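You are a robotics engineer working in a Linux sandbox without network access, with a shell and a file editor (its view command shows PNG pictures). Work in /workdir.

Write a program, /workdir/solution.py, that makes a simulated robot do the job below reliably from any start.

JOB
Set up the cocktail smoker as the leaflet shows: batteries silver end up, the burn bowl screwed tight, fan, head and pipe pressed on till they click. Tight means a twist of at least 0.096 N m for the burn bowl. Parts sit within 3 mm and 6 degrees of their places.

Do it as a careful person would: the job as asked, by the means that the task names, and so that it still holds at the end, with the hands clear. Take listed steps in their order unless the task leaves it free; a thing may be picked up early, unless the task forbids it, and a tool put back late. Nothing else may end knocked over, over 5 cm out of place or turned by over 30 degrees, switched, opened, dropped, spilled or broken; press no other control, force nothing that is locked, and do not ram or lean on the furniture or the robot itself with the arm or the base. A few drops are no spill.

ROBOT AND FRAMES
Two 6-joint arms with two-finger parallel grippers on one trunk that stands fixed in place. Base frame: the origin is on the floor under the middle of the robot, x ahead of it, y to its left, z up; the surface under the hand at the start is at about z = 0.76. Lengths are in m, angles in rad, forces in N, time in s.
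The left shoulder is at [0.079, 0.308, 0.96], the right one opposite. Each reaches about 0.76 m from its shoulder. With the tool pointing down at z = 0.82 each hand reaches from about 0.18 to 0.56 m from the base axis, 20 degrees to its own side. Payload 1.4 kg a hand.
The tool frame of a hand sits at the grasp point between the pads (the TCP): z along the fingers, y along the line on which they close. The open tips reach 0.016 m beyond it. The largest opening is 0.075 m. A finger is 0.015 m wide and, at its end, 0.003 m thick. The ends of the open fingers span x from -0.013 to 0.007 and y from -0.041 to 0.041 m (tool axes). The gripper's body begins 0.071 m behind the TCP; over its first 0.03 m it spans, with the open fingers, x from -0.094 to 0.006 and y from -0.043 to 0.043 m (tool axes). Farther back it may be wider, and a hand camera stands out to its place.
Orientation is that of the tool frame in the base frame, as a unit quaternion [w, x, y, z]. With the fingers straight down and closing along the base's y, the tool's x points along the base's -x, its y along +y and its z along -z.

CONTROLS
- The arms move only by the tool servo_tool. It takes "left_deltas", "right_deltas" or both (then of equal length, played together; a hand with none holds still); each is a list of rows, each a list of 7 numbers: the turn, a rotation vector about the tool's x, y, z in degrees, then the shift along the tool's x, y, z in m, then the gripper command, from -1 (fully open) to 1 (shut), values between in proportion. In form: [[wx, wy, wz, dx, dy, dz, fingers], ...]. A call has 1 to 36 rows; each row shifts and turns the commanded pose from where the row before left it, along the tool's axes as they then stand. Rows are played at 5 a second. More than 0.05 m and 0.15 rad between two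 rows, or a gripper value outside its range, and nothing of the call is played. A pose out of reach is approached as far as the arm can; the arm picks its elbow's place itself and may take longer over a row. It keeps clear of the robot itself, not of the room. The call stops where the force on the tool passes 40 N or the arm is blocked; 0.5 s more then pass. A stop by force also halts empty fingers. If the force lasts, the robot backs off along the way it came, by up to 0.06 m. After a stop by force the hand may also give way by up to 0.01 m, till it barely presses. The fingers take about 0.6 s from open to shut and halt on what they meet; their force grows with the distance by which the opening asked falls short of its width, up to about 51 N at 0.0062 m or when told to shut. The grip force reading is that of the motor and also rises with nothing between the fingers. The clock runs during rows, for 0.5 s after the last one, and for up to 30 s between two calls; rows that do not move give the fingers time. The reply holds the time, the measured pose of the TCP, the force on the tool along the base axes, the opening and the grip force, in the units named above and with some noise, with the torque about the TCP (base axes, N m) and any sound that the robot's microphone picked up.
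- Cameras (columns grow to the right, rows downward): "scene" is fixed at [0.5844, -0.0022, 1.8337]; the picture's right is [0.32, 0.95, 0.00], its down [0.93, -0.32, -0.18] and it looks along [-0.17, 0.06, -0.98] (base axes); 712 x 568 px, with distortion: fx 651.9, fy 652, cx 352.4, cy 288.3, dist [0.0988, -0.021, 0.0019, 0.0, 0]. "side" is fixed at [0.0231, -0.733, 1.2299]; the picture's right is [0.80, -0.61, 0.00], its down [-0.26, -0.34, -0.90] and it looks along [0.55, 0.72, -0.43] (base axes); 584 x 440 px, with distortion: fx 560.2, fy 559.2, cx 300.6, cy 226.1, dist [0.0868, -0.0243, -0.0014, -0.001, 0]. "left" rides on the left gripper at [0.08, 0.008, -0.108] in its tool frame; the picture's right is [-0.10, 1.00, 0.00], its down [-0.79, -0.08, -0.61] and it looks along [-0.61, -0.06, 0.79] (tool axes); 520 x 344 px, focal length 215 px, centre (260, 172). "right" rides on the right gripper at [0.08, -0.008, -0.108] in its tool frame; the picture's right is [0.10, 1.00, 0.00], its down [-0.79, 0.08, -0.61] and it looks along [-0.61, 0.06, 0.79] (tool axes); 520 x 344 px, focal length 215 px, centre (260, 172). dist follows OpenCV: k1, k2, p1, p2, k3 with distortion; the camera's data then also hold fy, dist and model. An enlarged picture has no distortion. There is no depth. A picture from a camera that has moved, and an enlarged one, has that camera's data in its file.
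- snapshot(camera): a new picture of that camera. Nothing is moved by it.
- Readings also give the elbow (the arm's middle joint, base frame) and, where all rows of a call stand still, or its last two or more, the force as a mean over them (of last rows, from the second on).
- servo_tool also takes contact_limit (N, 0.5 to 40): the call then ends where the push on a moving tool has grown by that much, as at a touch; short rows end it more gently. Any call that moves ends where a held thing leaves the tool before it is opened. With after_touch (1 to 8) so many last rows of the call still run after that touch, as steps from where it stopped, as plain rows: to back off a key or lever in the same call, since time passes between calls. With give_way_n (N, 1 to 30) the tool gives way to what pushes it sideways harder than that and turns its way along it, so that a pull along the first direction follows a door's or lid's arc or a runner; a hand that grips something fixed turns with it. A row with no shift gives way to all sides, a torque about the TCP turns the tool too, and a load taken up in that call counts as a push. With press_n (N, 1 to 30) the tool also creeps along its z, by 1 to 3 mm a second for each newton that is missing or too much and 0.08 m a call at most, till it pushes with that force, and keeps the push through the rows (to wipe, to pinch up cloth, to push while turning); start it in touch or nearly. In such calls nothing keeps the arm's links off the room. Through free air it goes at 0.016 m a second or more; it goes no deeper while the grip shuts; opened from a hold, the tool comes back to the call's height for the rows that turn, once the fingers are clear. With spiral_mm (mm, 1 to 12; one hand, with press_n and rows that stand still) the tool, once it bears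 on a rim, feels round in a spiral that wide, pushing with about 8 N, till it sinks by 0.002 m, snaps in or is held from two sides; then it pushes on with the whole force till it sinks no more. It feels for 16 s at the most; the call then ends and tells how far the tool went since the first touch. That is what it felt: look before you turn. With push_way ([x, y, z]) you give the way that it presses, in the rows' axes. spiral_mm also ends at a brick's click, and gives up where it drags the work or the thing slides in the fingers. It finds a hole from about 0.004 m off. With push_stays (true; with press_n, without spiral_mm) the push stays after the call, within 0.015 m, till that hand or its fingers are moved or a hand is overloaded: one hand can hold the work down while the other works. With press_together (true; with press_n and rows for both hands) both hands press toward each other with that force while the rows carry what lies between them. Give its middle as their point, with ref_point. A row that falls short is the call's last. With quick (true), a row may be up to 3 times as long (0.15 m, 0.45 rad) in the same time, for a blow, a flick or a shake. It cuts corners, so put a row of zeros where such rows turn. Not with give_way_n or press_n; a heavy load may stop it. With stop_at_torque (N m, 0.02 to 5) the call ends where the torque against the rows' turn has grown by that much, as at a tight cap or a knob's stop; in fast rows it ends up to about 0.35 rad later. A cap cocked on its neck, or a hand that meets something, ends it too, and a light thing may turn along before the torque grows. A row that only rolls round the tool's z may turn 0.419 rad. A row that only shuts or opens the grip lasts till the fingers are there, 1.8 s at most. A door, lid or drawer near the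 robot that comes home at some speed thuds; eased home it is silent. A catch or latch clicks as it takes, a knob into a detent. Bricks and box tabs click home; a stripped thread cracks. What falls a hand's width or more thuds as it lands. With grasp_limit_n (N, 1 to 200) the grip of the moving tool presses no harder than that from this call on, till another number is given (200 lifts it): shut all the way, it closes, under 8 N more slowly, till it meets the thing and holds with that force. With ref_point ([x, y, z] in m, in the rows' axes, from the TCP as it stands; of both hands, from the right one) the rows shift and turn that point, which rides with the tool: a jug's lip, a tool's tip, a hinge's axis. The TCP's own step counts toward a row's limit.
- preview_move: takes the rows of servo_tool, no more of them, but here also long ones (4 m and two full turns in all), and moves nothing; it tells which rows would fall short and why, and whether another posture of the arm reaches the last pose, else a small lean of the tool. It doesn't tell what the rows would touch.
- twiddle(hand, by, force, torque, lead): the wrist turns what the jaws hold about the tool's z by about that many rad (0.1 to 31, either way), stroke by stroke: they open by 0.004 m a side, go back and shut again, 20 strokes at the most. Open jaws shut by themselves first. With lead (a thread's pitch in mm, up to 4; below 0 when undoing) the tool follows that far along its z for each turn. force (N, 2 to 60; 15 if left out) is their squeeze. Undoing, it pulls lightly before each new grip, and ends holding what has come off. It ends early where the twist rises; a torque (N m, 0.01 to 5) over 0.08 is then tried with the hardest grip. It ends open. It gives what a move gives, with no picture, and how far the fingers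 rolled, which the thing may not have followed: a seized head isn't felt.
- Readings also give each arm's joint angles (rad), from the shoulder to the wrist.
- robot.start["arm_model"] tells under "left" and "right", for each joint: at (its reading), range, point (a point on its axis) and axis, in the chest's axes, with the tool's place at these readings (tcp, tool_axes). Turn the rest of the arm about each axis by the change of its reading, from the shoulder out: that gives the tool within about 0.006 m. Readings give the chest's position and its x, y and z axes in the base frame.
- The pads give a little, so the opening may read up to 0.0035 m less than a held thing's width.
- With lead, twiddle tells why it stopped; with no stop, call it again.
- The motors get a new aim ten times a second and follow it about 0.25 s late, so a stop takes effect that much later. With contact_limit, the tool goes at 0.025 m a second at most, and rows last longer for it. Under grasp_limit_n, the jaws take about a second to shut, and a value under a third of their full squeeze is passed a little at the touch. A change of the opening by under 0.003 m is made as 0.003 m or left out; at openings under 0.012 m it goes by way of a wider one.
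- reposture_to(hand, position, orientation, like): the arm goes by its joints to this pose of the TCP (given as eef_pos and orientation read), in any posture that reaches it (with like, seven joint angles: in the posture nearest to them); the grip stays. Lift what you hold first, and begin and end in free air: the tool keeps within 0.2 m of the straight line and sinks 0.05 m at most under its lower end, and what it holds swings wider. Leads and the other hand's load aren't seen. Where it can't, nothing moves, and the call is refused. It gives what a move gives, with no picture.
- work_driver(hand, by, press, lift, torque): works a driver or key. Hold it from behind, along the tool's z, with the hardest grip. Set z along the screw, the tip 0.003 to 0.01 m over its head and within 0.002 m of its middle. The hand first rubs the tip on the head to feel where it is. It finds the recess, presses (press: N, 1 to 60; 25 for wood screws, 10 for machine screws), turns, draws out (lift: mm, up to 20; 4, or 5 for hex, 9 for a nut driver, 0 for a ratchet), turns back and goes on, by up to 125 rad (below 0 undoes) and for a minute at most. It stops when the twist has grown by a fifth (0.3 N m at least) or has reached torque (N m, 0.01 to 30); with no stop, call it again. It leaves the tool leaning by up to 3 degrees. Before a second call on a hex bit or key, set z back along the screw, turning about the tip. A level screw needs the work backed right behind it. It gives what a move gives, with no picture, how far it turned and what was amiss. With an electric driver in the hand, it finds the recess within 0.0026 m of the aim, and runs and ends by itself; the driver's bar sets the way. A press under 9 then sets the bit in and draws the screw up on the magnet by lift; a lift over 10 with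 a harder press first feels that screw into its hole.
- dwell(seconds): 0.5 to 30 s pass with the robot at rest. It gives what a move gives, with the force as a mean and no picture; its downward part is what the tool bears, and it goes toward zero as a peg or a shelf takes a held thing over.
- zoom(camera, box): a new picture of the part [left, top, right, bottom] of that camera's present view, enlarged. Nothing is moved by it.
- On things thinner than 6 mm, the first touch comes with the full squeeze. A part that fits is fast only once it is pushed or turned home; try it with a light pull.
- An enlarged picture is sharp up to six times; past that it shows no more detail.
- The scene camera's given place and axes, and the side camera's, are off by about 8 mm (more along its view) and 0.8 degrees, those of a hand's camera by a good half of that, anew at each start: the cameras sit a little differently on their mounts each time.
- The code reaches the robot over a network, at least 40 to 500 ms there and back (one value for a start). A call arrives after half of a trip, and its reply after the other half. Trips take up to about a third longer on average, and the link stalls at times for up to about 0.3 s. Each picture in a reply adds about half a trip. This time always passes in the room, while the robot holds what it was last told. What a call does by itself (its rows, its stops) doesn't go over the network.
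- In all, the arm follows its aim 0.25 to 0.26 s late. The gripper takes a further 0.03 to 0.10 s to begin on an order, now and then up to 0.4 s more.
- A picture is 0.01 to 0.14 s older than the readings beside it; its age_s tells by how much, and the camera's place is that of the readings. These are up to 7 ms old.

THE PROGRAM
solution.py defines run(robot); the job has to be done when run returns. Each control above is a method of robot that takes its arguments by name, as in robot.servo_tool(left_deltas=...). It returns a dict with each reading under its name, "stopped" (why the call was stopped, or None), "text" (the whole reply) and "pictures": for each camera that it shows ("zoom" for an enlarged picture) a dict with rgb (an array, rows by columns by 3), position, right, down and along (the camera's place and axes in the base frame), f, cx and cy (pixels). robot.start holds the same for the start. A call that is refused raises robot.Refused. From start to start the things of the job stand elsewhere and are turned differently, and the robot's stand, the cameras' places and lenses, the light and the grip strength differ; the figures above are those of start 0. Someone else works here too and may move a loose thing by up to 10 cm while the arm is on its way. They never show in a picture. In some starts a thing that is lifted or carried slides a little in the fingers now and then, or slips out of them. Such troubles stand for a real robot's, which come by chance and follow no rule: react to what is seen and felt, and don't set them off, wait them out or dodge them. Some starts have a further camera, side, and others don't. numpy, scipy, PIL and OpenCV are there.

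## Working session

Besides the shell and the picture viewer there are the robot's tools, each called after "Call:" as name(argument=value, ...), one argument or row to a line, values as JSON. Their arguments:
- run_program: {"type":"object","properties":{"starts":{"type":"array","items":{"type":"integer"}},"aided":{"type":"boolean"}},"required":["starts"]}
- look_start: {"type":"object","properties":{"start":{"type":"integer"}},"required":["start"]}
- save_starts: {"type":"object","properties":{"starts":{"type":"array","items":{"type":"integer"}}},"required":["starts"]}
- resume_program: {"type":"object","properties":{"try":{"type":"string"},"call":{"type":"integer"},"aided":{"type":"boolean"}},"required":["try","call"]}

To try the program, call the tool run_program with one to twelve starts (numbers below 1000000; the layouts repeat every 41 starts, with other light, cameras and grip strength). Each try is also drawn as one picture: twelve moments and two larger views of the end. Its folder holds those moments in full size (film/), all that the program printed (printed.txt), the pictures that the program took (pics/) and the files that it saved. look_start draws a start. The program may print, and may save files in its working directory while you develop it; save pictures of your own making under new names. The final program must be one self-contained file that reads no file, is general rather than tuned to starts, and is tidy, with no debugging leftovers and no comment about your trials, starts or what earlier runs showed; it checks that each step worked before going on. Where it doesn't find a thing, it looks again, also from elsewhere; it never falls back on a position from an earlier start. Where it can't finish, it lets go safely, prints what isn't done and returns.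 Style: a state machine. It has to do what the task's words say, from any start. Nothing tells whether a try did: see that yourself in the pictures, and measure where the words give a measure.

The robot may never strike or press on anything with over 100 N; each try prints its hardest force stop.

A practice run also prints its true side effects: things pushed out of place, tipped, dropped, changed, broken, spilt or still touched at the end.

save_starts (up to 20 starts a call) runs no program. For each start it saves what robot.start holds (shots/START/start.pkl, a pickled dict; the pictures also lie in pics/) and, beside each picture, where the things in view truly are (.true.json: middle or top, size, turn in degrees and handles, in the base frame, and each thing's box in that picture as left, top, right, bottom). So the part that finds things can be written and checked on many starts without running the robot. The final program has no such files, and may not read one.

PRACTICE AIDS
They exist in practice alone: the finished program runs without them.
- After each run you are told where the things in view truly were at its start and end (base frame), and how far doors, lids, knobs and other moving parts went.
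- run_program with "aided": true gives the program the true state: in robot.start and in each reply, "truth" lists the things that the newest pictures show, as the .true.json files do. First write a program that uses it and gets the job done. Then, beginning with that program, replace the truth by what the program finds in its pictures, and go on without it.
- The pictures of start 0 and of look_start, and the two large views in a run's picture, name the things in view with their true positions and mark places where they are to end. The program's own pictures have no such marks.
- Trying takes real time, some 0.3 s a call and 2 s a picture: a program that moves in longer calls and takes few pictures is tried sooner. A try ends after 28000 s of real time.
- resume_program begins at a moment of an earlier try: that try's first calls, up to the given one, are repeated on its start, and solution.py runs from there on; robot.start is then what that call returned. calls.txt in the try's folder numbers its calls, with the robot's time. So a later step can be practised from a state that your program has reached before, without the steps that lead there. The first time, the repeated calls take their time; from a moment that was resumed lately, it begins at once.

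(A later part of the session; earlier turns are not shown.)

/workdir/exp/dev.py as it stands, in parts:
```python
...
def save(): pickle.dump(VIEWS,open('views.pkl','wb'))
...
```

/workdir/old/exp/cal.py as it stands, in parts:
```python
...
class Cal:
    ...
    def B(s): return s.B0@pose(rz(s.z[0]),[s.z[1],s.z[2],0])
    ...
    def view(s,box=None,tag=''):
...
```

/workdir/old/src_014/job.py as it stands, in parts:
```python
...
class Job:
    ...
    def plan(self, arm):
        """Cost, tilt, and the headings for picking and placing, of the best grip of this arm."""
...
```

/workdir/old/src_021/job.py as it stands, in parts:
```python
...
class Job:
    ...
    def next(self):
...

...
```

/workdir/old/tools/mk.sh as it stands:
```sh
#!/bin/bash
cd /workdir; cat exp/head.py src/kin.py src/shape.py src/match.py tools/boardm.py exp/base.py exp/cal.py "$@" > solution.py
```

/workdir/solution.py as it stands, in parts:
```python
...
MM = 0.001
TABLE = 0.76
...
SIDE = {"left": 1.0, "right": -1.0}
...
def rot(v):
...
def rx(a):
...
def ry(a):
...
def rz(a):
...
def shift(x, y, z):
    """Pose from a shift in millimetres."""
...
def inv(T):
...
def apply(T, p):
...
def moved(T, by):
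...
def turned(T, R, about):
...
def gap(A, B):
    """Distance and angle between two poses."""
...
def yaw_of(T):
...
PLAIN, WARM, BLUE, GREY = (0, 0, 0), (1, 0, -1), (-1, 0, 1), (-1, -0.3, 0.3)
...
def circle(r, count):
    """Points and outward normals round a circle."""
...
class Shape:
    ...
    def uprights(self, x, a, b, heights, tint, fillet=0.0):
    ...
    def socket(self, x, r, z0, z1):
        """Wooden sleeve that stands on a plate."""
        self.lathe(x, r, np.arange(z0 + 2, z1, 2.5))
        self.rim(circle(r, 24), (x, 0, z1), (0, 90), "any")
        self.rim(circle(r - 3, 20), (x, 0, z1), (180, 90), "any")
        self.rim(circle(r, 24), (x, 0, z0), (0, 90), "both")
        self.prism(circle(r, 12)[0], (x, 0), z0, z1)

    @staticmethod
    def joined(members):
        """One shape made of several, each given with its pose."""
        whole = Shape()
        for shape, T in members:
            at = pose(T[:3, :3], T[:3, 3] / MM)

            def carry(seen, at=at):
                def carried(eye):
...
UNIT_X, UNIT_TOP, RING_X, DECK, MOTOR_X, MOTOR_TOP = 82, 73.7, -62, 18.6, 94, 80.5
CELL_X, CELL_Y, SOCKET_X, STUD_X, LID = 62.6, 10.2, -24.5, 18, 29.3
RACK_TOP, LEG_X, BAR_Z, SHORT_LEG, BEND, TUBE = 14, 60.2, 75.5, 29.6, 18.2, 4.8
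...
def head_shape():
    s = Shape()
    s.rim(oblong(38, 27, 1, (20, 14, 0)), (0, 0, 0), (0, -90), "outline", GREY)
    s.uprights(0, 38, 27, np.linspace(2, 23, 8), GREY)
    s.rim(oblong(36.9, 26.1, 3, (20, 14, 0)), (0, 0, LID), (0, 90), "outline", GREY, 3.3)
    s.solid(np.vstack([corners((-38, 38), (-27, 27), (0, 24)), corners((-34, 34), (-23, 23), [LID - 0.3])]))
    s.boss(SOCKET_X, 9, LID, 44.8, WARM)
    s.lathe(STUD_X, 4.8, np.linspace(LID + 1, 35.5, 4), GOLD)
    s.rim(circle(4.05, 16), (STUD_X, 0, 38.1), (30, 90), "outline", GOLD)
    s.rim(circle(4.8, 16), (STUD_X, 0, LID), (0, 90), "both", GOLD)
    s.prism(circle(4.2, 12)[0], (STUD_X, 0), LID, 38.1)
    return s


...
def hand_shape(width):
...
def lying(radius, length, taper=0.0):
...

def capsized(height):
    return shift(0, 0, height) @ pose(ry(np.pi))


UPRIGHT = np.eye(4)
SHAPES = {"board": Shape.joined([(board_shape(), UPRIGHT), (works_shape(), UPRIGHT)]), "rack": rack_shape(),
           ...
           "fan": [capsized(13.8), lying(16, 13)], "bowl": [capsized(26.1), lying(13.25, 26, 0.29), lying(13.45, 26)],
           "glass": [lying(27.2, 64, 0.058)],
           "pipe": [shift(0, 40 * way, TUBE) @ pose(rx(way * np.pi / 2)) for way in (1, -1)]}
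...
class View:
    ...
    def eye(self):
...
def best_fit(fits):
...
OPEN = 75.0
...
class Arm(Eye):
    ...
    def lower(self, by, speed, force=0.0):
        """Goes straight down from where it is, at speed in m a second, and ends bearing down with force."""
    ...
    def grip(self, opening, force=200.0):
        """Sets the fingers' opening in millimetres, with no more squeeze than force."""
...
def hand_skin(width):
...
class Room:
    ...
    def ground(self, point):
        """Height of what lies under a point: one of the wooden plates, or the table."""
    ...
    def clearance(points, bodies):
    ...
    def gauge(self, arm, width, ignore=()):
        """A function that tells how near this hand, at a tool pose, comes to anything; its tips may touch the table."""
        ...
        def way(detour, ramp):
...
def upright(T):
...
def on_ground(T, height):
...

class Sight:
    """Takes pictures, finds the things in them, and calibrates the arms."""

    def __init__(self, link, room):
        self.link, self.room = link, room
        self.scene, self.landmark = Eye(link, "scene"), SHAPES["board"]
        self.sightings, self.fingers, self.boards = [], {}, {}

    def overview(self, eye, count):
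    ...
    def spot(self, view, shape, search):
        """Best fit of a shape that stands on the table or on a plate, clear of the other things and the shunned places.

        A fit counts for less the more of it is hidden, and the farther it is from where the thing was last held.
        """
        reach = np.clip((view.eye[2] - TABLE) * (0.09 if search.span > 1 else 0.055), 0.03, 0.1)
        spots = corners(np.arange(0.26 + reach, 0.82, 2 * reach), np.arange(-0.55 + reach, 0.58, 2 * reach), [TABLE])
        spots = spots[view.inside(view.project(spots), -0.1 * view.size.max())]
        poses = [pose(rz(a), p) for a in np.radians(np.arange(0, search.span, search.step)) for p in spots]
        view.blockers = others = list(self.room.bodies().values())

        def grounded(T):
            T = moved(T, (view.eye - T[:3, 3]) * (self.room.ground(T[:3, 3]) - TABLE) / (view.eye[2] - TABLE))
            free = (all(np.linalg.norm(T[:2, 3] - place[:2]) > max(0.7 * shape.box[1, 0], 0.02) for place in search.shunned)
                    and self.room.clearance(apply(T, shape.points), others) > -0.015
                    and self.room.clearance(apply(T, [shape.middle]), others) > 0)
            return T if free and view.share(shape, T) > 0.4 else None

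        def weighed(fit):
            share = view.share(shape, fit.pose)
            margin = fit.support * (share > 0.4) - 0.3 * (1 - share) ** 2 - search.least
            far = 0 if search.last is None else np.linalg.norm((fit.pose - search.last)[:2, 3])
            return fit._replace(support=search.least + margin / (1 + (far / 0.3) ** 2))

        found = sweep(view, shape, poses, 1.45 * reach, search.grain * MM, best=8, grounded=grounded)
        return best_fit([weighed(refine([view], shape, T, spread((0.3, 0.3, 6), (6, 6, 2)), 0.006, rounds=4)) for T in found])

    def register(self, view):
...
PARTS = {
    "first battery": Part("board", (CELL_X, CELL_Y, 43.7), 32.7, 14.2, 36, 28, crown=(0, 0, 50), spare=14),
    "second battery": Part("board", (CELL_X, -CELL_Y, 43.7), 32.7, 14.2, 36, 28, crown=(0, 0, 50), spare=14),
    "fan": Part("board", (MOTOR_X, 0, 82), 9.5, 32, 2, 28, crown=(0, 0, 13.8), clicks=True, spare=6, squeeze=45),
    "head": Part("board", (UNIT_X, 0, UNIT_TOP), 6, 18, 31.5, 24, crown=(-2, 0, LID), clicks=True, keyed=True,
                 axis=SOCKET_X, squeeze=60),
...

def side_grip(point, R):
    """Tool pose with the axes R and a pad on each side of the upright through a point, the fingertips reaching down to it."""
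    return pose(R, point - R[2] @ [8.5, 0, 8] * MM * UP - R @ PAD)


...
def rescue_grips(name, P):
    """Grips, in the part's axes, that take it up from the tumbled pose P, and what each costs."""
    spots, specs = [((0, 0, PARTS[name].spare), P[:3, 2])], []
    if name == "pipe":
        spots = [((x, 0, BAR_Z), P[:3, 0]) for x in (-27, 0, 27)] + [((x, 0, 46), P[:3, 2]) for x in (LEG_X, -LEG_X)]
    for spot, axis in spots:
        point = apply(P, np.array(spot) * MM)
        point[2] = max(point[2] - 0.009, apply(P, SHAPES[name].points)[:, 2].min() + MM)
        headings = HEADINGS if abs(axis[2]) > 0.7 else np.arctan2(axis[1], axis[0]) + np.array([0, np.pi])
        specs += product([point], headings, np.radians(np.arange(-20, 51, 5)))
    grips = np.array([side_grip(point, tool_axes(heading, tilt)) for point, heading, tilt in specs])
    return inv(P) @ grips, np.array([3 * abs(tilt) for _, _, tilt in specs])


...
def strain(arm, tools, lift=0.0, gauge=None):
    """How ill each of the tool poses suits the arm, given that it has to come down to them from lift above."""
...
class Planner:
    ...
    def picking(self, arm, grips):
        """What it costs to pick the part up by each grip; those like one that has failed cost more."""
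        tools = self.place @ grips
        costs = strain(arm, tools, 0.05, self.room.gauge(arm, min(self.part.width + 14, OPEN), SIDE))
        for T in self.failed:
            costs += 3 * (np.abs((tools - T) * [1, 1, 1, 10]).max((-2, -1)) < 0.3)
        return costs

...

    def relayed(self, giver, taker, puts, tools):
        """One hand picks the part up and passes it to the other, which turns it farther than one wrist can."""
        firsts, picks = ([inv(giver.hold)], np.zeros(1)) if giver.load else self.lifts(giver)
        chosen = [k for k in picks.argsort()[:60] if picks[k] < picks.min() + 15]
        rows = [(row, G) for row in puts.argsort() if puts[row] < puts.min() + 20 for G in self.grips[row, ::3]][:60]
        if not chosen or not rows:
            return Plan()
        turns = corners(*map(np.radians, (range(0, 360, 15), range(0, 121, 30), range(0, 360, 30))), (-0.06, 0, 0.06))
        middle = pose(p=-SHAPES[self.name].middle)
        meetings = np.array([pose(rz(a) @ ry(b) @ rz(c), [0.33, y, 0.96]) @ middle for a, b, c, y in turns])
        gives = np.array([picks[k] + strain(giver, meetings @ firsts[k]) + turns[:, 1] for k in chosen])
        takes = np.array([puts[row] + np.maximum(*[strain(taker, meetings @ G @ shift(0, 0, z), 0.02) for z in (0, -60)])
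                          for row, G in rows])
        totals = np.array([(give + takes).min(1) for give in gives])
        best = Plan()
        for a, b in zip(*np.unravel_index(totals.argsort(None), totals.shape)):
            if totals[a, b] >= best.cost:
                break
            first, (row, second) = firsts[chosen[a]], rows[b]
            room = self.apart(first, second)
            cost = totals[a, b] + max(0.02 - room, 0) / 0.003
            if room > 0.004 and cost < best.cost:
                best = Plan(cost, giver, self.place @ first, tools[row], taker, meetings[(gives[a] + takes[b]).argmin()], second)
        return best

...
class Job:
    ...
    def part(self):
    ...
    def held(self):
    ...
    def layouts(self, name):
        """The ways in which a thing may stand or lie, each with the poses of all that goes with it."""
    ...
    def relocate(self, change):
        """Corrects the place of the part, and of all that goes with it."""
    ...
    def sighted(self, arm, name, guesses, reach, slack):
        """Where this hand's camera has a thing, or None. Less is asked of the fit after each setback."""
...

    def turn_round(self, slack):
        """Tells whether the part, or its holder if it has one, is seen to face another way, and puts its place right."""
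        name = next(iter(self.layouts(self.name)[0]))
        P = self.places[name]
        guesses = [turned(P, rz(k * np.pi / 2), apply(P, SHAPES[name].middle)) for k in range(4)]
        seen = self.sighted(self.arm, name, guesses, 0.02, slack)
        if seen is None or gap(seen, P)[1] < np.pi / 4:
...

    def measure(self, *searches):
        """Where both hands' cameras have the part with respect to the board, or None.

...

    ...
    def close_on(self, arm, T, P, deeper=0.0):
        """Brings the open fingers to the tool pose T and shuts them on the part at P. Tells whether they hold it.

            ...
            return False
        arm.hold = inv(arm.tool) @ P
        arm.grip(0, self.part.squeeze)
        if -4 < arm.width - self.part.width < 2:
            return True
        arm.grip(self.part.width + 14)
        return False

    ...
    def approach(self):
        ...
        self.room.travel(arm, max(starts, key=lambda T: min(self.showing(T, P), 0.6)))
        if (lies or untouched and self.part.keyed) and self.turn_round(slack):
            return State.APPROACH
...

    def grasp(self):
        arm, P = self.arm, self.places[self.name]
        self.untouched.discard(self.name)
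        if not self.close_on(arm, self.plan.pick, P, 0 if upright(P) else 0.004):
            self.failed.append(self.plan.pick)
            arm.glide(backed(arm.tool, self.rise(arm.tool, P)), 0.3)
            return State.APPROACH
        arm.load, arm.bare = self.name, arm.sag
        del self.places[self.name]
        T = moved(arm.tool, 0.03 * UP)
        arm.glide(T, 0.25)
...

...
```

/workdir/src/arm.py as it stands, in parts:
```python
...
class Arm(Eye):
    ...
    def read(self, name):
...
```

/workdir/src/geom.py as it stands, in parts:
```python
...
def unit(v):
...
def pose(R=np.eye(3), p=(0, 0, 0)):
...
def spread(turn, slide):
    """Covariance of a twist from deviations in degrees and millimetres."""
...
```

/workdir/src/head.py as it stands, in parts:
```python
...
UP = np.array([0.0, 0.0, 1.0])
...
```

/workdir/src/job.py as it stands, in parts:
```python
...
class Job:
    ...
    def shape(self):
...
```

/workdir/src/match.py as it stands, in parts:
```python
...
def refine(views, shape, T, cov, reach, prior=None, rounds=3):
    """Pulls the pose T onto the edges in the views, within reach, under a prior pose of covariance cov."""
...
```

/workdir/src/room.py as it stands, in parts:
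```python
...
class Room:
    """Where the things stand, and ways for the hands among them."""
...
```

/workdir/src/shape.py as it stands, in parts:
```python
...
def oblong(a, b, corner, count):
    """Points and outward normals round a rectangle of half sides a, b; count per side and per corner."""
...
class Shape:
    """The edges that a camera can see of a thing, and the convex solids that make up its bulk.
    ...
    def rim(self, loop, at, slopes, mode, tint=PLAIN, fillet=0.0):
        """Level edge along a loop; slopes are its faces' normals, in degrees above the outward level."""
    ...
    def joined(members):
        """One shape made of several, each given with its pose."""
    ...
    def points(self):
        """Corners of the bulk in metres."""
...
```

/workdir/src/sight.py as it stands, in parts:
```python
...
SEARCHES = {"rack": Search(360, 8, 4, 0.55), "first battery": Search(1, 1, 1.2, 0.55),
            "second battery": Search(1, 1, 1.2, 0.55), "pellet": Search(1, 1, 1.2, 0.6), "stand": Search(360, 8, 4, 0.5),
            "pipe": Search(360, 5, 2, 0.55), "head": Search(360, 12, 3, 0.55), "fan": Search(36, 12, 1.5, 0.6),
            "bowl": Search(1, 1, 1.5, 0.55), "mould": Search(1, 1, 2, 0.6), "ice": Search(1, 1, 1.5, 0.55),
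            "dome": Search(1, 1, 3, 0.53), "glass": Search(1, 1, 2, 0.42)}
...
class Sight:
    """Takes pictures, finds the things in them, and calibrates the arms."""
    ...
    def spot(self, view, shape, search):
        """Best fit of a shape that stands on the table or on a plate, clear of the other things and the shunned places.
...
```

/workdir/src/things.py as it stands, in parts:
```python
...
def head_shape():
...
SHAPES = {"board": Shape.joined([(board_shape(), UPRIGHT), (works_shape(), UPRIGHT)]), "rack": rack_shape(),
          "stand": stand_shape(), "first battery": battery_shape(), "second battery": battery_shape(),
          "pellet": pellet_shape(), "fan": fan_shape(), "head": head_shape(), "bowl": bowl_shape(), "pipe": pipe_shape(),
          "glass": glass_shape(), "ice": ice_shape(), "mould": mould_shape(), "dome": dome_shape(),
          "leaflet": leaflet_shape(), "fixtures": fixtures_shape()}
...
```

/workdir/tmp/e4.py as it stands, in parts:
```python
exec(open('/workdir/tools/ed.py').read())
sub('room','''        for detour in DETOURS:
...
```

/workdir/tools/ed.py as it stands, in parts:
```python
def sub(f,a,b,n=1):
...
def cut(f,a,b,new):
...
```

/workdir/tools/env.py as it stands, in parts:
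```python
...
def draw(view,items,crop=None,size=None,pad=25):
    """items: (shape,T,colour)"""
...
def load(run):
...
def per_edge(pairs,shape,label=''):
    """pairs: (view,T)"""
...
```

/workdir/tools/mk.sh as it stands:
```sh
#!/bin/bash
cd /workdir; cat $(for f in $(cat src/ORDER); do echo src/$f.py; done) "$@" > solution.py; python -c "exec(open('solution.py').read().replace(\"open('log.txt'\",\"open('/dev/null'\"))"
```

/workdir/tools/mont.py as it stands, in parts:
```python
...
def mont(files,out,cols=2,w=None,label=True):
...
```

View /workdir/tmp/a.png

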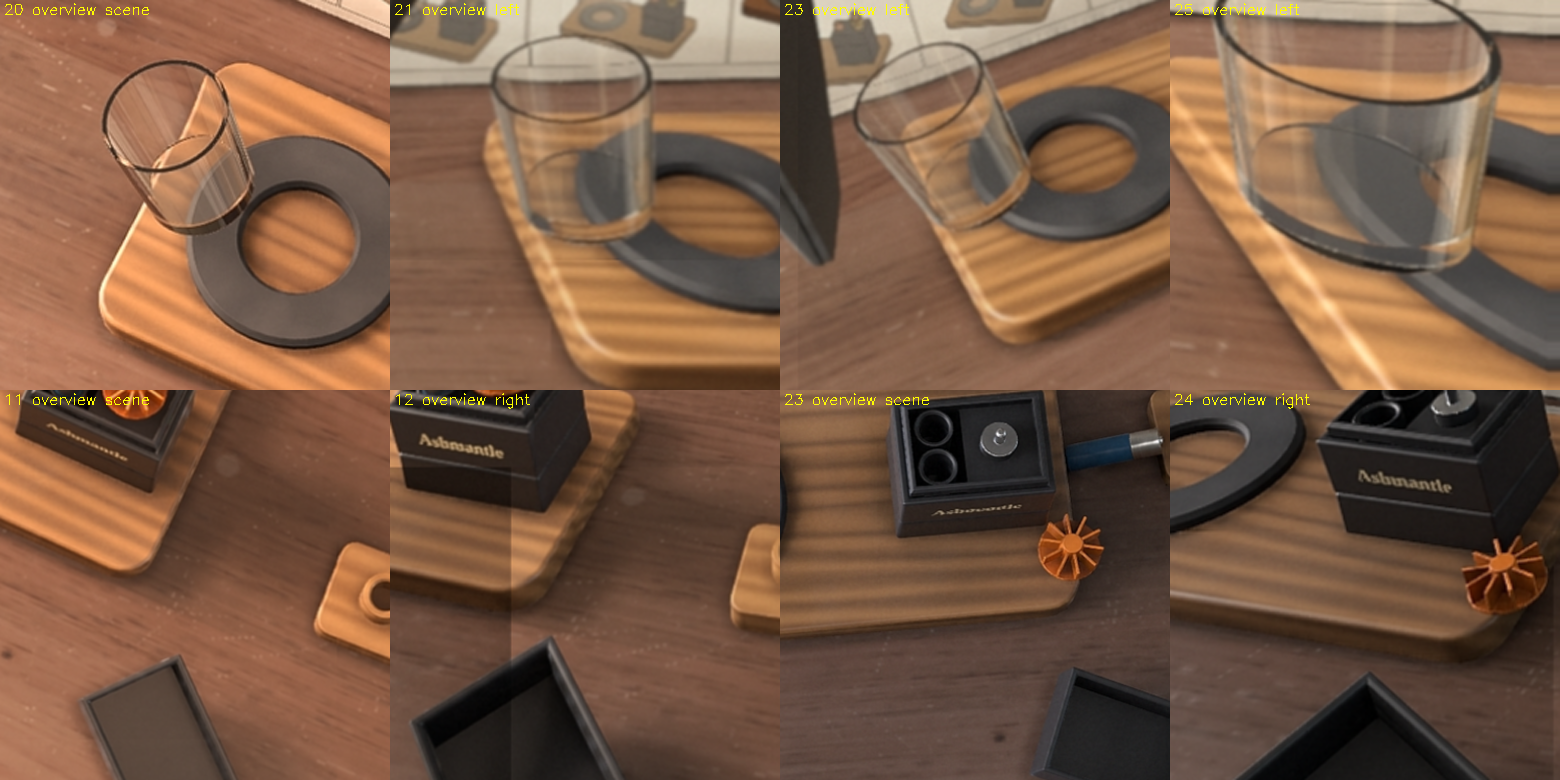

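```bash
cd /workdir && cp -r src old/src_045 && cat src/geom.py && cat > tmp/h1.py <<'E'
exec(open('/workdir/tools/env.py').read())
pts=SHAPES['head'].points*1e3
H=ConvexHull(pts)
for com in ([0,0,19],[-5,0,23]):
  com=np.array(com,float);print(com)
  for eq,sx in zip(H.equations,H.simplices):
    n=eq[:3];p=com-n*(n@com+eq[3]);A=pts[sx]
    w=np.linalg.lstsq(np.vstack([A.T,np.ones(3)]),np.r_[p,1],rcond=None)[0]
    if w.min()>-0.05: print(n,eq[3],w,A.round().tolist())
E
python tmp/h1.py; python tmp/o.py 045_start63 420 -170 '[11,12,14,18]' .07 >/dev/null; cp tmp/a.png tmp/a1.png; python tmp/o.py 045_start62 470 -50 '[36,37]' .12 >/dev/null; cp tmp/a.png tmp/a2.png;  python tmp/o.py 045_start61 400 -140 '[23,24]' .07 >/dev/null; cp tmp/a.png tmp/a3.png; python - <<'E'
from PIL import Image
a,b,c=[Image.open(f'/workdir/tmp/a{k}.png') for k in (1,2,3)]
m=Image.new('RGB',(1560,780));m.paste(a,(0,0));m.paste(b,(0,390));m.paste(c.crop((0,0,780,390)),(780,390));m.save('/workdir/tmp/a.png')
E
```

```text
# ---------------------------------------------------------------- poses

def unit(v):
    v = np.asarray(v, float)
    return v / np.maximum(np.linalg.norm(v, axis=-1, keepdims=True), 1e-12)


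def dots(a, b):
    return (a * b).sum(-1)


def rot(v):
    return Rotation.from_rotvec(v).as_matrix()


def rotvec(R):
    return Rotation.from_matrix(R).as_rotvec()


def rx(a):
    c, s = np.cos(a), np.sin(a)
    return np.array([[1, 0, 0], [0, c, -s], [0, s, c]])


def ry(a):
    c, s = np.cos(a), np.sin(a)
    return np.array([[c, 0, s], [0, 1, 0], [-s, 0, c]])


def rz(a):
    c, s = np.cos(a), np.sin(a)
    return np.array([[c, -s, 0], [s, c, 0], [0, 0, 1]])


def pose(R=np.eye(3), p=(0, 0, 0)):
    T = np.eye(4)
    T[:3, :3], T[:3, 3] = R, p
    return T


def shift(x, y, z):
    """Pose from a shift in millimetres."""
    return pose(p=np.array([x, y, z]) * MM)


def inv(T):
    return pose(T[:3, :3].T, -T[:3, :3].T @ T[:3, 3])


def apply(T, p):
    return np.asarray(p) @ T[:3, :3].T + T[:3, 3]


def moved(T, by):
    T = T.copy()
    T[..., :3, 3] += by
    return T


def turned(T, R, about):
    return pose(R, about - R @ about) @ T


def between(A, B, part):
    turn = rotvec(B[:3, :3] @ A[:3, :3].T)
    return pose(rot(turn * part) @ A[:3, :3], A[:3, 3] + (B[:3, 3] - A[:3, 3]) * part)


def gap(A, B):
    """Distance and angle between two poses."""
    return np.linalg.norm(A[:3, 3] - B[:3, 3]), np.linalg.norm(rotvec(A[:3, :3].T @ B[:3, :3]))


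def yaw_of(T):
    return np.arctan2(T[1, 0] - T[0, 1], T[0, 0] + T[1, 1])


def twist(x):
    """Pose from a turn (first three) and a shift (last three)."""
    return pose(rot(x[:3]), x[3:])


def untwist(T):
    return np.r_[rotvec(T[:3, :3]), T[:3, 3]]


def adjoint(T):
    """Takes a twist in the axes of T to the axes in which T is given."""
    R = T[:3, :3]
    return np.block([[R, np.zeros((3, 3))], [np.cross(T[:3, 3], R.T).T, R]])


def spread(turn, slide):
    """Covariance of a twist from deviations in degrees and millimetres."""
    return np.diag(np.r_[np.radians(np.broadcast_to(turn, 3)), np.broadcast_to(slide, 3) * MM] ** 2)
[ 0.  0. 19.]
[0.18 0.07 0.98] -41.35815898819945 [0.08 0.52 0.4 ] [[-17.0, 5.0, 45.0], [22.0, 1.0, 38.0], [-16.0, 2.0, 45.0]]
[ 0.19 -0.3   0.93] -40.452167337217695 [0.46 0.44 0.09] [[21.0, -3.0, 38.0], [-19.0, -7.0, 45.0], [34.0, -23.0, 29.0]]
[ 0.18 -0.18  0.97] -41.15584321032982 [0.56 0.34 0.1 ] [[21.0, -3.0, 38.0], [-17.0, -5.0, 45.0], [-19.0, -7.0, 45.0]]
[0.18 0.18 0.97] -41.15584321032982 [0.1  0.34 0.56] [[-19.0, 7.0, 45.0], [-17.0, 5.0, 45.0], [21.0, 3.0, 38.0]]
[0.19 0.3  0.93] -40.452167337217695 [0.44 0.46 0.09] [[-19.0, 7.0, 45.0], [21.0, 3.0, 38.0], [34.0, 23.0, 29.0]]
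[ 0.18 -0.07  0.98] -41.35815898819945 [0.4  0.08 0.52] [[-16.0, -2.0, 45.0], [-17.0, -5.0, 45.0], [22.0, -1.0, 38.0]]
[-0. -0. -1.] -0.0 [0.5 0.  0.5] [[38.0, 27.0, 0.0], [-38.0, 27.0, 0.0], [-38.0, -27.0, 0.0]]
[-0. -0. -1.] -0.0 [0.5 0.  0.5] [[38.0, 27.0, 0.0], [38.0, -27.0, 0.0], [-38.0, -27.0, 0.0]]
[ 0. -1.  0.] -27.0 [0.5  0.29 0.21] [[38.0, -27.0, 24.0], [-38.0, -27.0, 24.0], [-38.0, -27.0, 0.0]]
[ 1. -0. -0.] -38.0 [0.5  0.21 0.29] [[38.0, -27.0, 24.0], [38.0, 27.0, 0.0], [38.0, 27.0, 24.0]]
[-1. -0. -0.] -38.0 [0.5  0.29 0.21] [[-38.0, 27.0, 24.0], [-38.0, -27.0, 24.0], [-38.0, -27.0, 0.0]]
[ 0.  1. -0.] -27.0 [0.5  0.21 0.29] [[-38.0, 27.0, 24.0], [38.0, 27.0, 0.0], [38.0, 27.0, 24.0]]
[0.17 0.   0.98] -41.369612693145655 [0.4  0.52 0.08] [[-16.0, -2.0, 45.0], [22.0, 1.0, 38.0], [-16.0, 2.0, 45.0]]
[-0.98  0.    0.22] -42.33658600033402 [0.16 0.42 0.41] [[-33.0, -2.0, 45.0], [-38.0, 27.0, 24.0], [-38.0, -27.0, 24.0]]
[-0.    0.74  0.67] -36.48552425235812 [0.37 0.17 0.46] [[-26.0, 9.0, 45.0], [-34.0, 23.0, 29.0], [34.0, 23.0, 29.0]]
[ 0.   -0.74  0.67] -36.48552425235812 [0.37 0.19 0.44] [[-23.0, -9.0, 45.0], [-34.0, -23.0, 29.0], [34.0, -23.0, 29.0]]
[-5.  0. 23.]
[0.18 0.07 0.98] -41.35815898819945 [-0.02  0.37  0.65] [[-17.0, 5.0, 45.0], [22.0, 1.0, 38.0], [-16.0, 2.0, 45.0]]
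[ 0.19 -0.3   0.93] -40.452167337217695 [0.42 0.56 0.03] [[21.0, -3.0, 38.0], [-19.0, -7.0, 45.0], [34.0, -23.0, 29.0]]
[0.19 0.3  0.93] -40.452167337217695 [0.56 0.42 0.03] [[-19.0, 7.0, 45.0], [21.0, 3.0, 38.0], [34.0, 23.0, 29.0]]
[ 0.18 -0.07  0.98] -41.35815898819945 [ 0.65 -0.02  0.37] [[-16.0, -2.0, 45.0], [-17.0, -5.0, 45.0], [22.0, -1.0, 38.0]]
[-0. -0. -1.] -0.0 [0.43 0.07 0.5 ] [[38.0, 27.0, 0.0], [-38.0, 27.0, 0.0], [-38.0, -27.0, 0.0]]
[ 0. -1.  0.] -27.0 [0.43 0.52 0.04] [[38.0, -27.0, 24.0], [-38.0, -27.0, 24.0], [-38.0, -27.0, 0.0]]
[ 1. -0. -0.] -38.0 [0.5  0.04 0.46] [[38.0, -27.0, 24.0], [38.0, 27.0, 0.0], [38.0, 27.0, 24.0]]
[-1. -0. -0.] -38.0 [0.5  0.46 0.04] [[-38.0, 27.0, 24.0], [-38.0, -27.0, 24.0], [-38.0, -27.0, 0.0]]
[ 0.  1. -0.] -27.0 [0.57 0.04 0.39] [[-38.0, 27.0, 24.0], [38.0, 27.0, 0.0], [38.0, 27.0, 24.0]]
[0.17 0.   0.98] -41.369612693145655 [0.43 0.37 0.2 ] [[-16.0, -2.0, 45.0], [22.0, 1.0, 38.0], [-16.0, 2.0, 45.0]]
[-0.98  0.    0.22] -42.33658600033402 [0.29 0.36 0.34] [[-33.0, -2.0, 45.0], [-38.0, 27.0, 24.0], [-38.0, -27.0, 24.0]]
[-0.    0.74  0.67] -36.48552425235812 [0.51 0.12 0.37] [[-26.0, 9.0, 45.0], [-34.0, 23.0, 29.0], [34.0, 23.0, 29.0]]
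[ 0.   -0.74  0.67] -36.48552425235812 [0.51 0.15 0.34] [[-23.0, -9.0, 45.0], [-34.0, -23.0, 29.0], [34.0, -23.0, 29.0]]
```

View /workdir/tmp/a.png

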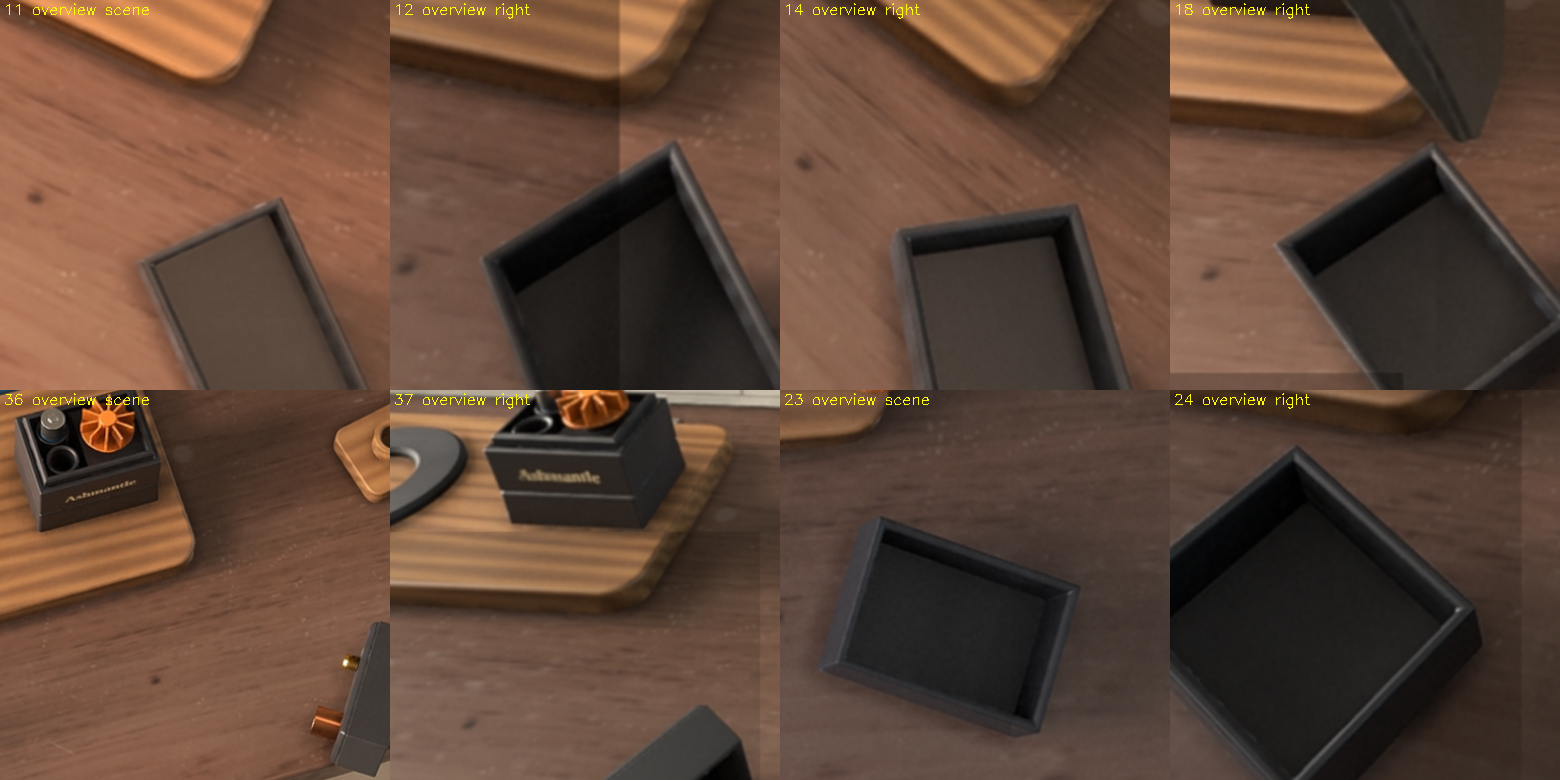

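```bash
cd /workdir && cat > tmp/h2.py <<'E'
exec(open('/workdir/tools/env.py').read())
def resting(shape,down):
    R=Rotation.align_vectors([-UP],[unit(down)])[0].as_matrix()
    p=shape.points@R.T
    return pose(R,-np.r_[(R@shape.middle)[:2],p[:,2].min()])
s=head_shape()
s.rim(oblong(34.3, 23.3, 1, (20, 14, 0)), (0, 0, 0), (-180, -90), "any",fillet=1)
ims=[];pairs=[]
for run,idx in (('045_start63',(11,12,14,18)),('045_start61',(23,24,26)),('045_start62',(36,39,43))):
    O=[e for e in load(run) if e['tag'].startswith('overview')]
    for i in idx:
        v=O[i]['views'][0];room=Room({});room.places=dict(O[i]['places'])
        S=Sight.__new__(Sight);S.room=room
        res=[]
        t=time.time()
        for down in ((.17,0,1),(.19,.3,.93),(.19,-.3,.93),(0,1,0),(0,-1,0),(0,0,-1)):
            at=resting(s,down)
            f=S.spot(v,Shape.joined([(s,at)]),SEARCHES['head']);res.append((f.support,f.pose@at,down))
        b=max(res,key=lambda r:r[0])
        f=refine([v],s,b[1],spread(8,5),.004,rounds=5)
        print(run,i,['%.2f'%r[0] for r in res],b[1][:3,3]*1e3,'free %.2f'%f.support,f.count,-f.pose[2,:3],'%.1fs'%(time.time()-t))
        if f.support>.55 and f.pose[2,2]<-.7: pairs.append((v,f.pose))
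        ims.append(draw(v,[(s,f.pose,(255,0,255))],[0],310))
mont(ims,'tmp/a.png',5)
per_edge(pairs,s)
E
python tmp/h2.py
```

```text
045_start63 11 ['0.77', '0.82', '0.73', '0.45', '0.41', '0.38'] [ 374.73 -203.13  799.87] free 0.80 112 [0.16 0.26 0.95] 7.2s
045_start63 12 ['0.69', '0.57', '0.43', '0.41', '0.42', '0.37'] [ 378.11 -205.45  798.6 ] free 0.70 121 [0.14 0.05 0.99] 34.0s
045_start63 14 ['0.76', '0.78', '0.73', '0.41', '0.41', '0.37'] [ 375.79 -204.55  794.96] free 0.86 76 [0.09 0.14 0.99] 40.2s
045_start63 18 ['0.80', '0.53', '0.52', '0.42', '0.41', '0.39'] [ 374.43 -205.39  800.17] free 0.74 138 [0.17 0.05 0.98] 35.7s
045_start61 23 ['0.91', '0.62', '0.58', '0.45', '0.44', '0.45'] [ 383.7  -128.01  800.3 ] free 0.90 108 [0.18 0.01 0.98] 7.0s
045_start61 24 ['0.88', '0.56', '0.47', '0.40', '0.40', '0.37'] [ 383.49 -133.69  797.91] free 0.91 98 [0.13 0.04 0.99] 34.1s
045_start61 26 ['0.78', '0.64', '0.64', '0.43', '0.43', '0.40'] [ 380.64 -132.97  803.64] free 0.80 84 [0.16 0.06 0.98] 41.2s
045_start62 36 ['0.68', '0.49', '0.50', '0.71', '0.55', '0.33'] [ 365.3  -148.37  786.4 ] free 0.74 140 [0.02 1.   0.  ] 7.7s
045_start62 39 ['0.60', '0.47', '0.45', '0.55', '0.48', '0.35'] [ 665.5  -216.52  815.99] free 0.66 60 [0.17 0.   0.99] 42.7s
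045_start62 43 ['0.50', '0.38', '0.44', '0.58', '0.57', '0.38'] [ 345.95 -153.25  785.55] free 0.68 133 [0.03 1.   0.03] 37.0s
 0 z 0.0..0.0 x -38..38 (-1, -0.3, 0.3) n 277 sup 0.80 plain 0.81 off [-0.22 -0.02  0.07]
 1 z 2.0..23.0 x 38..38 (-1, -0.3, 0.3) n 16 sup 0.77 plain 0.77 off [-0.6  -0.3  -0.07]
 2 z 2.0..23.0 x 38..38 (-1, -0.3, 0.3) n 40 sup 0.59 plain 0.60 off [-0.46 -0.11 -0.03]
 3 z 2.0..23.0 x -38..-38 (-1, -0.3, 0.3) n 32 sup 0.70 plain 0.70 off [-1.35 -0.41  0.13]
 4 z 2.0..23.0 x -38..-38 (-1, -0.3, 0.3) n 23 sup 0.63 plain 0.66 off [-0.3  -0.09  0.16]
 5 z 28.1..28.6 x -36..36 (-1, -0.3, 0.3) n 70 sup 0.83 plain 0.86 off [0.05 0.14 0.2 ]
 7 z 44.8..44.8 x -33..-16 (1, 0, -1) n 4 sup 0.10 plain 0.65 off 
 13 z 0.3..0.4 x -34..35 (0, 0, 0) n 295 sup 0.87 plain 0.87 off [-0.17 -0.04  0.08]
```

View /workdir/tmp/a.png

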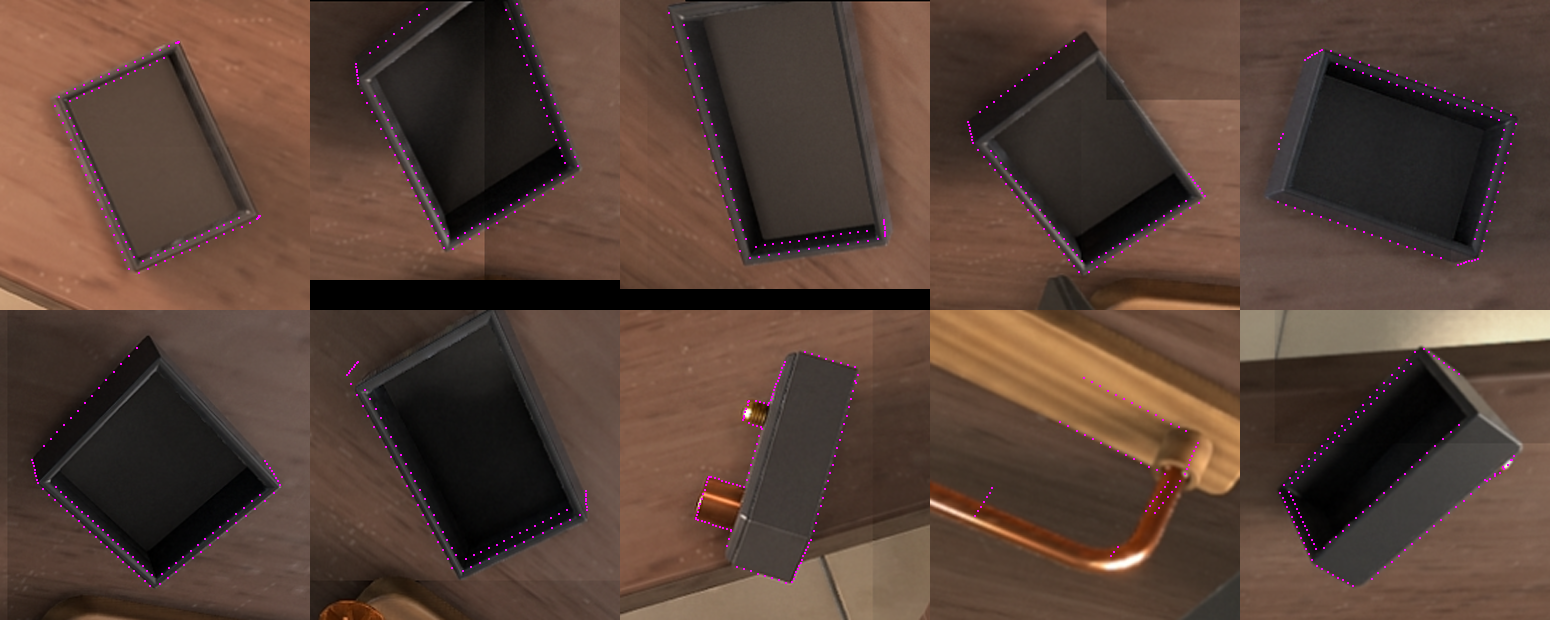

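```bash
cd /workdir && cat tools/ed.py && grep -n "ground\|part.width\|\.width" src/*.py | grep -v "^src/match" | cut -c1-170
```

```text
def sub(f,a,b,n=1):
    f='/workdir/src/'+f+'.py' if '/' not in f else f
    s=open(f).read();assert s.count(a)>=1,(f,a);open(f,'w').write(s.replace(a,b) if n==0 else s.replace(a,b,n))
def cut(f,a,b,new):
    f='/workdir/src/'+f+'.py' if '/' not in f else f
    s=open(f).read();i=s.index(a);j=s.index(b,i+1) if b else len(s);open(f,'w').write(s[:i]+new+s[j:])
src/job.py:57:            elif self.arm.load and self.arm.width < self.part.width / 2 and state is not State.FINISH:
src/job.py:120:        self.places["board"] = on_ground(B, TABLE)
src/job.py:211:        if -4 < arm.width - self.part.width < 2:
src/job.py:213:        arm.grip(self.part.width + 14)
src/job.py:221:            arm.grip(self.part.width + by, 200 if by > 0 else self.part.squeeze)
src/job.py:244:        arm, gauge = self.arm, self.room.gauge(self.arm, self.part.width + 14)
src/job.py:255:        arm.grip(self.part.width + 14)
src/job.py:264:        return abs(arm.width - self.part.width) < 2.5
src/job.py:269:        return "torque" in (self.link.readings["stopped"] or "") and abs(self.arm.width - self.part.width) < 2.5
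src/job.py:328:        arm.opening, lies, slack = min(self.part.width + 18, OPEN), abs(P[2, 2]) < 0.7, 0.7 if untouched else 4
src/job.py:371:        taker.opening, guesses = self.part.width + 14, self.pivoted(*(7, 16, 28, 40)[:4 if again else 2])
src/job.py:386:        giver.grip(self.part.width + 14)
src/job.py:490:        arm.grip(self.part.width + 18)
src/job.py:596:        arm, bodies, width = self.arm, self.room.bodies(self.arm).values(), round(self.part.width + 10)
src/job.py:626:                    arm.grip(arm.width + 10)
src/plan.py:115:            gauge = room.gauge(arm, self.part.width + 5, [*SIDE, name, *["glass"] * (name == "ice")])
src/plan.py:126:        costs = strain(arm, tools, 0.05, self.room.gauge(arm, min(self.part.width + 14, OPEN), SIDE))
src/plan.py:148:        width = round(self.part.width + 14)
src/room.py:44:                found[arm.hand] = hand_shape(round(max(arm.width, 0))), arm.tool
src/room.py:49:    def ground(self, point):
src/room.py:73:        points = hand_skin(round(max(arm.width, 0) if arm.load else arm.opening))
src/sight.py:21:def on_ground(T, height):
src/sight.py:84:        def grounded(T):
src/sight.py:85:            T = moved(T, (view.eye - T[:3, 3]) * (self.room.ground(T[:3, 3]) - TABLE) / (view.eye[2] - TABLE))
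src/sight.py:97:        found = sweep(view, shape, poses, 1.45 * reach, search.grain * MM, best=8, grounded=grounded)
src/sight.py:108:            known = on_ground(fit.pose, TABLE) if known is None else known
src/sight.py:128:                T = on_ground(fit.pose, self.room.ground(fit.pose[:3, 3]))
src/sight.py:150:            views = [self.prospect(arm, T, (hand, T), (hand_shape(round(worker.width)), tool)) for tool in tools]
src/sight.py:217:        shape, prior = finger_shape(arm.width), inv(arm.given_mount)
src/sight.py:240:            finger_views.append(self.look(arm, apply(arm.tool, finger_shape(arm.width).points), 0.003))
```

```bash
cd /workdir && diff -r src old/src_045 && echo same && cat > tmp/e1.py <<'E'
exec(open('/workdir/tools/ed.py').read())
# things
sub('things','''    s.uprights(0, 38, 27, np.linspace(2, 23, 8), GREY)
''','''    s.rim(oblong(33.9, 22.9, 1, (20, 14, 0)), (0, 0, 0), (-180, -90), "any")
    s.uprights(0, 38, 27, np.linspace(2, 23, 8), GREY)
''')
cut('things','def capsized(height):','UPRIGHT = np.eye(4)','''def capsized(height, lean=0.0):
    return shift(0, 0, height) @ pose(ry(np.pi - lean))


def sideways(height, middle):
    return [shift(0, middle * way, height) @ pose(rx(way * np.pi / 2)) for way in (1, -1)]


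''')
cut('things','''           "glass": [lying(27.2''',None,'''           "head": [capsized(41, 0.17), *sideways(27, 20)], "glass": [lying(27.2, 64, 0.058)], "pipe": sideways(TUBE, 40)}
LEDGES = (("head", 0, 38, 27, LID), ("board", UNIT_X, 38, 27, UNIT_TOP), ("board", 0, 135, 72, DECK),
          ("rack", 0, 79, 26, RACK_TOP), ("stand", 0, 86, 28, RACK_TOP))    # level tops: middle, half sides and height
''')
# room
cut('room','    def ground(self, point):','    @staticmethod','''    def landing(self, eye, point):
        """Where the line of sight through a point first meets something that a thing can stand on."""
        def at(height):
            return eye + (point - eye) * (eye[2] - height) / (eye[2] - point[2])

        for name, x, a, b, top in LEDGES:
            if name in self.places:
                T = self.places[name] @ shift(x, 0, top)
                if (np.abs(apply(inv(T), at(T[2, 3]))[:2]) < [a * MM, b * MM]).all():
                    return at(T[2, 3])
        return at(TABLE)

''')
# sight
cut('sight','def on_ground(T, height):','class Sight','''def levelled(T, foot):
    return pose(rz(yaw_of(T)), foot)


''')
sub('sight','T = moved(T, (view.eye - T[:3, 3]) * (self.room.ground(T[:3, 3]) - TABLE) / (view.eye[2] - TABLE))','T = levelled(T, self.room.landing(view.eye, T[:3, 3]))')
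sub('sight','on_ground(fit.pose, TABLE)','levelled(fit.pose, [*fit.pose[:2, 3], TABLE])')
sub('sight','on_ground(fit.pose, self.room.ground(fit.pose[:3, 3]))','levelled(fit.pose, self.room.landing(view.eye, fit.pose[:3, 3]))')
sub('job','on_ground(B, TABLE)','levelled(B, [*B[:2, 3], TABLE])')
sub('sight','''Best fit of a shape that stands on the table or on a plate, clear of the other things and the shunned places.

        A fit counts for less the more of it is hidden, and the farther it is from where the thing was last held.
''','''Best fit of a shape that stands on the table or on a ledge, clear of the other things and the shunned places.

        A fit counts for less the more of it is hidden. A thing that has been held may lean, and is sooner
        believed to be near where it was let go.
''')
sub('sight','''        return best_fit([weighed(refine([view], shape, T, spread((0.3, 0.3, 6), (6, 6, 2)), 0.006, rounds=4)) for T in found])
''','''        covs = [spread((lean, lean, 6), (6, 6, 2)) for lean in ([0.3] if search.last is None else [0.3, 5])]
        return best_fit([weighed(refine([view], shape, T, cov, 0.006, rounds=4)) for T, cov in product(found, covs)])
''')
# plan
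sub('plan','''def side_grip(point, R):''','''def span(name, G):
    """How wide a part is between the pads in the grip G; a tumbled head is held by its body rather than its socket."""
    return (np.abs(G[1:3, 1]) * [54, LID]).max() if name == "head" and G[0, 3] > 0 else PARTS[name].width


def side_grip(point, R):''')
sub('plan','''    for spot, axis in spots:
''','''    if name == "head":
        spots = [([30, 0, LID / 2] + P[2, :3] * [0, 21, 9], P[:3, 0])]
    for spot, axis in spots:
''')
sub('plan','''        tools = self.place @ grips
        costs = strain(arm, tools, 0.05, self.room.gauge(arm, min(self.part.width + 14, OPEN), SIDE))
''','''        tools, width = self.place @ grips, span(self.name, grips.reshape(-1, 4, 4)[0])
        costs = strain(arm, tools, 0.05, self.room.gauge(arm, min(width + 14, OPEN), SIDE))
''')
cut('plan','''        width = round(self.part.width + 14)
''','''    def relayed''','''        rooms = []
        for one, other in permutations(grips):
            points, hand = hand_skin(round(span(self.name, one) + 14)), hand_shape(round(span(self.name, other) + 14))
            rooms += [self.room.clearance(apply(one, some), [(hand, other)]) / times
                      for some, times in ((points, 1), (points[points[:, 2] < -0.06], 2))]
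        return min(rooms)

''')
# job
cut('job','    def turn_round(self, slack):','    def measure(','''    def reconsider(self, slack):
        """Tells whether the part, or its holder if it has one, is seen to rest in another way, and puts its place right.

        It may face another way. Once it has been touched it may also lean on something, or be a step higher or lower.
        """
        name, touched = next(iter(self.layouts(self.name)[0])), self.name not in self.untouched
        P, turns = self.places[name], [*np.outer(np.arange(4) * np.pi / 2, UP), *circle(0.25, 6)[0][:6 * touched]]
        guesses = [turned(P, rot(turn), apply(P, SHAPES[name].middle)) for turn in turns]
        guesses += [moved(P, step * MM * UP) for step in (DECK, -DECK) if touched]
        seen = self.sighted(self.arm, name, guesses, 0.03 if touched else 0.02, slack)
        if seen is None:
            return False
        far, turn = gap(seen, P)
        differs = turn > np.pi / 4 or touched and (far > 0.012 or np.linalg.norm((seen - P)[2, :3]) > 0.1)
        if differs:
            self.relocate(seen @ inv(P))
        return differs

''')
sub('job','''        arm.hold = inv(arm.tool) @ P
        arm.grip(0, self.part.squeeze)
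        if -4 < arm.width - self.part.width < 2:
            return True
        arm.grip(self.part.width + 14)
''','''        arm.hold, width = inv(arm.tool) @ P, span(self.name, inv(P) @ T)
        arm.grip(0, self.part.squeeze)
        if -4 < arm.width - width < 2:
            return True
        arm.grip(width + 14)
''')
sub('job','arm.grip(self.part.width + by, 200','arm.grip(span(self.name, inv(arm.hold)) + by, 200')
sub('job','arm.opening, lies, slack = min(self.part.width + 18, OPEN), abs(P[2, 2]) < 0.7, 0.7 if untouched else 4',
'''arm.opening = min(span(self.name, inv(P) @ pick) + 18, OPEN)
        lies, slack = abs(P[2, 2]) < 0.7, 0.7 if untouched else 4''')
sub('job','if (lies or untouched and self.part.keyed) and self.turn_round(slack):','if (self.part.keyed or not untouched) and self.reconsider(slack):')
sub('job','''    def grasp(self):
        arm, P = self.arm, self.places[self.name]
        self.untouched.discard(self.name)
        if not self.close_on(arm, self.plan.pick, P, 0 if upright(P) else 0.004):
            self.failed.append(self.plan.pick)
''','''    def grasp(self):
        """Takes hold of the part and lifts it. Where it is cramped, the fingers come down less widely open."""
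        arm, P, pick = self.arm, self.places[self.name], self.plan.pick
        if self.name not in self.untouched:
            openings = np.minimum(span(self.name, inv(P) @ pick) + np.array([18, 12, 7]), OPEN)
            arm.opening = max(openings, key=lambda wide: min(self.room.gauge(arm, wide, [self.name])(pick) / MM, 6) + wide / 10)
        self.untouched.discard(self.name)
        if not self.close_on(arm, pick, P, 0 if upright(P) else 0.004):
            self.failed.append(pick)
''')
sub('job','giver.grip(self.part.width + 14)','giver.grip(giver.width + 15)')
sub('job','round(self.part.width + 10)','round(self.arm.width + 11)')
E
python tmp/e1.py && tools/mk.sh && awk 'length>130' solution.py; grep -n "on_ground\|\.ground\|turn_round" src/*.py exp/*.py tools/*.py | cut -c1-140
```

```text
same
```

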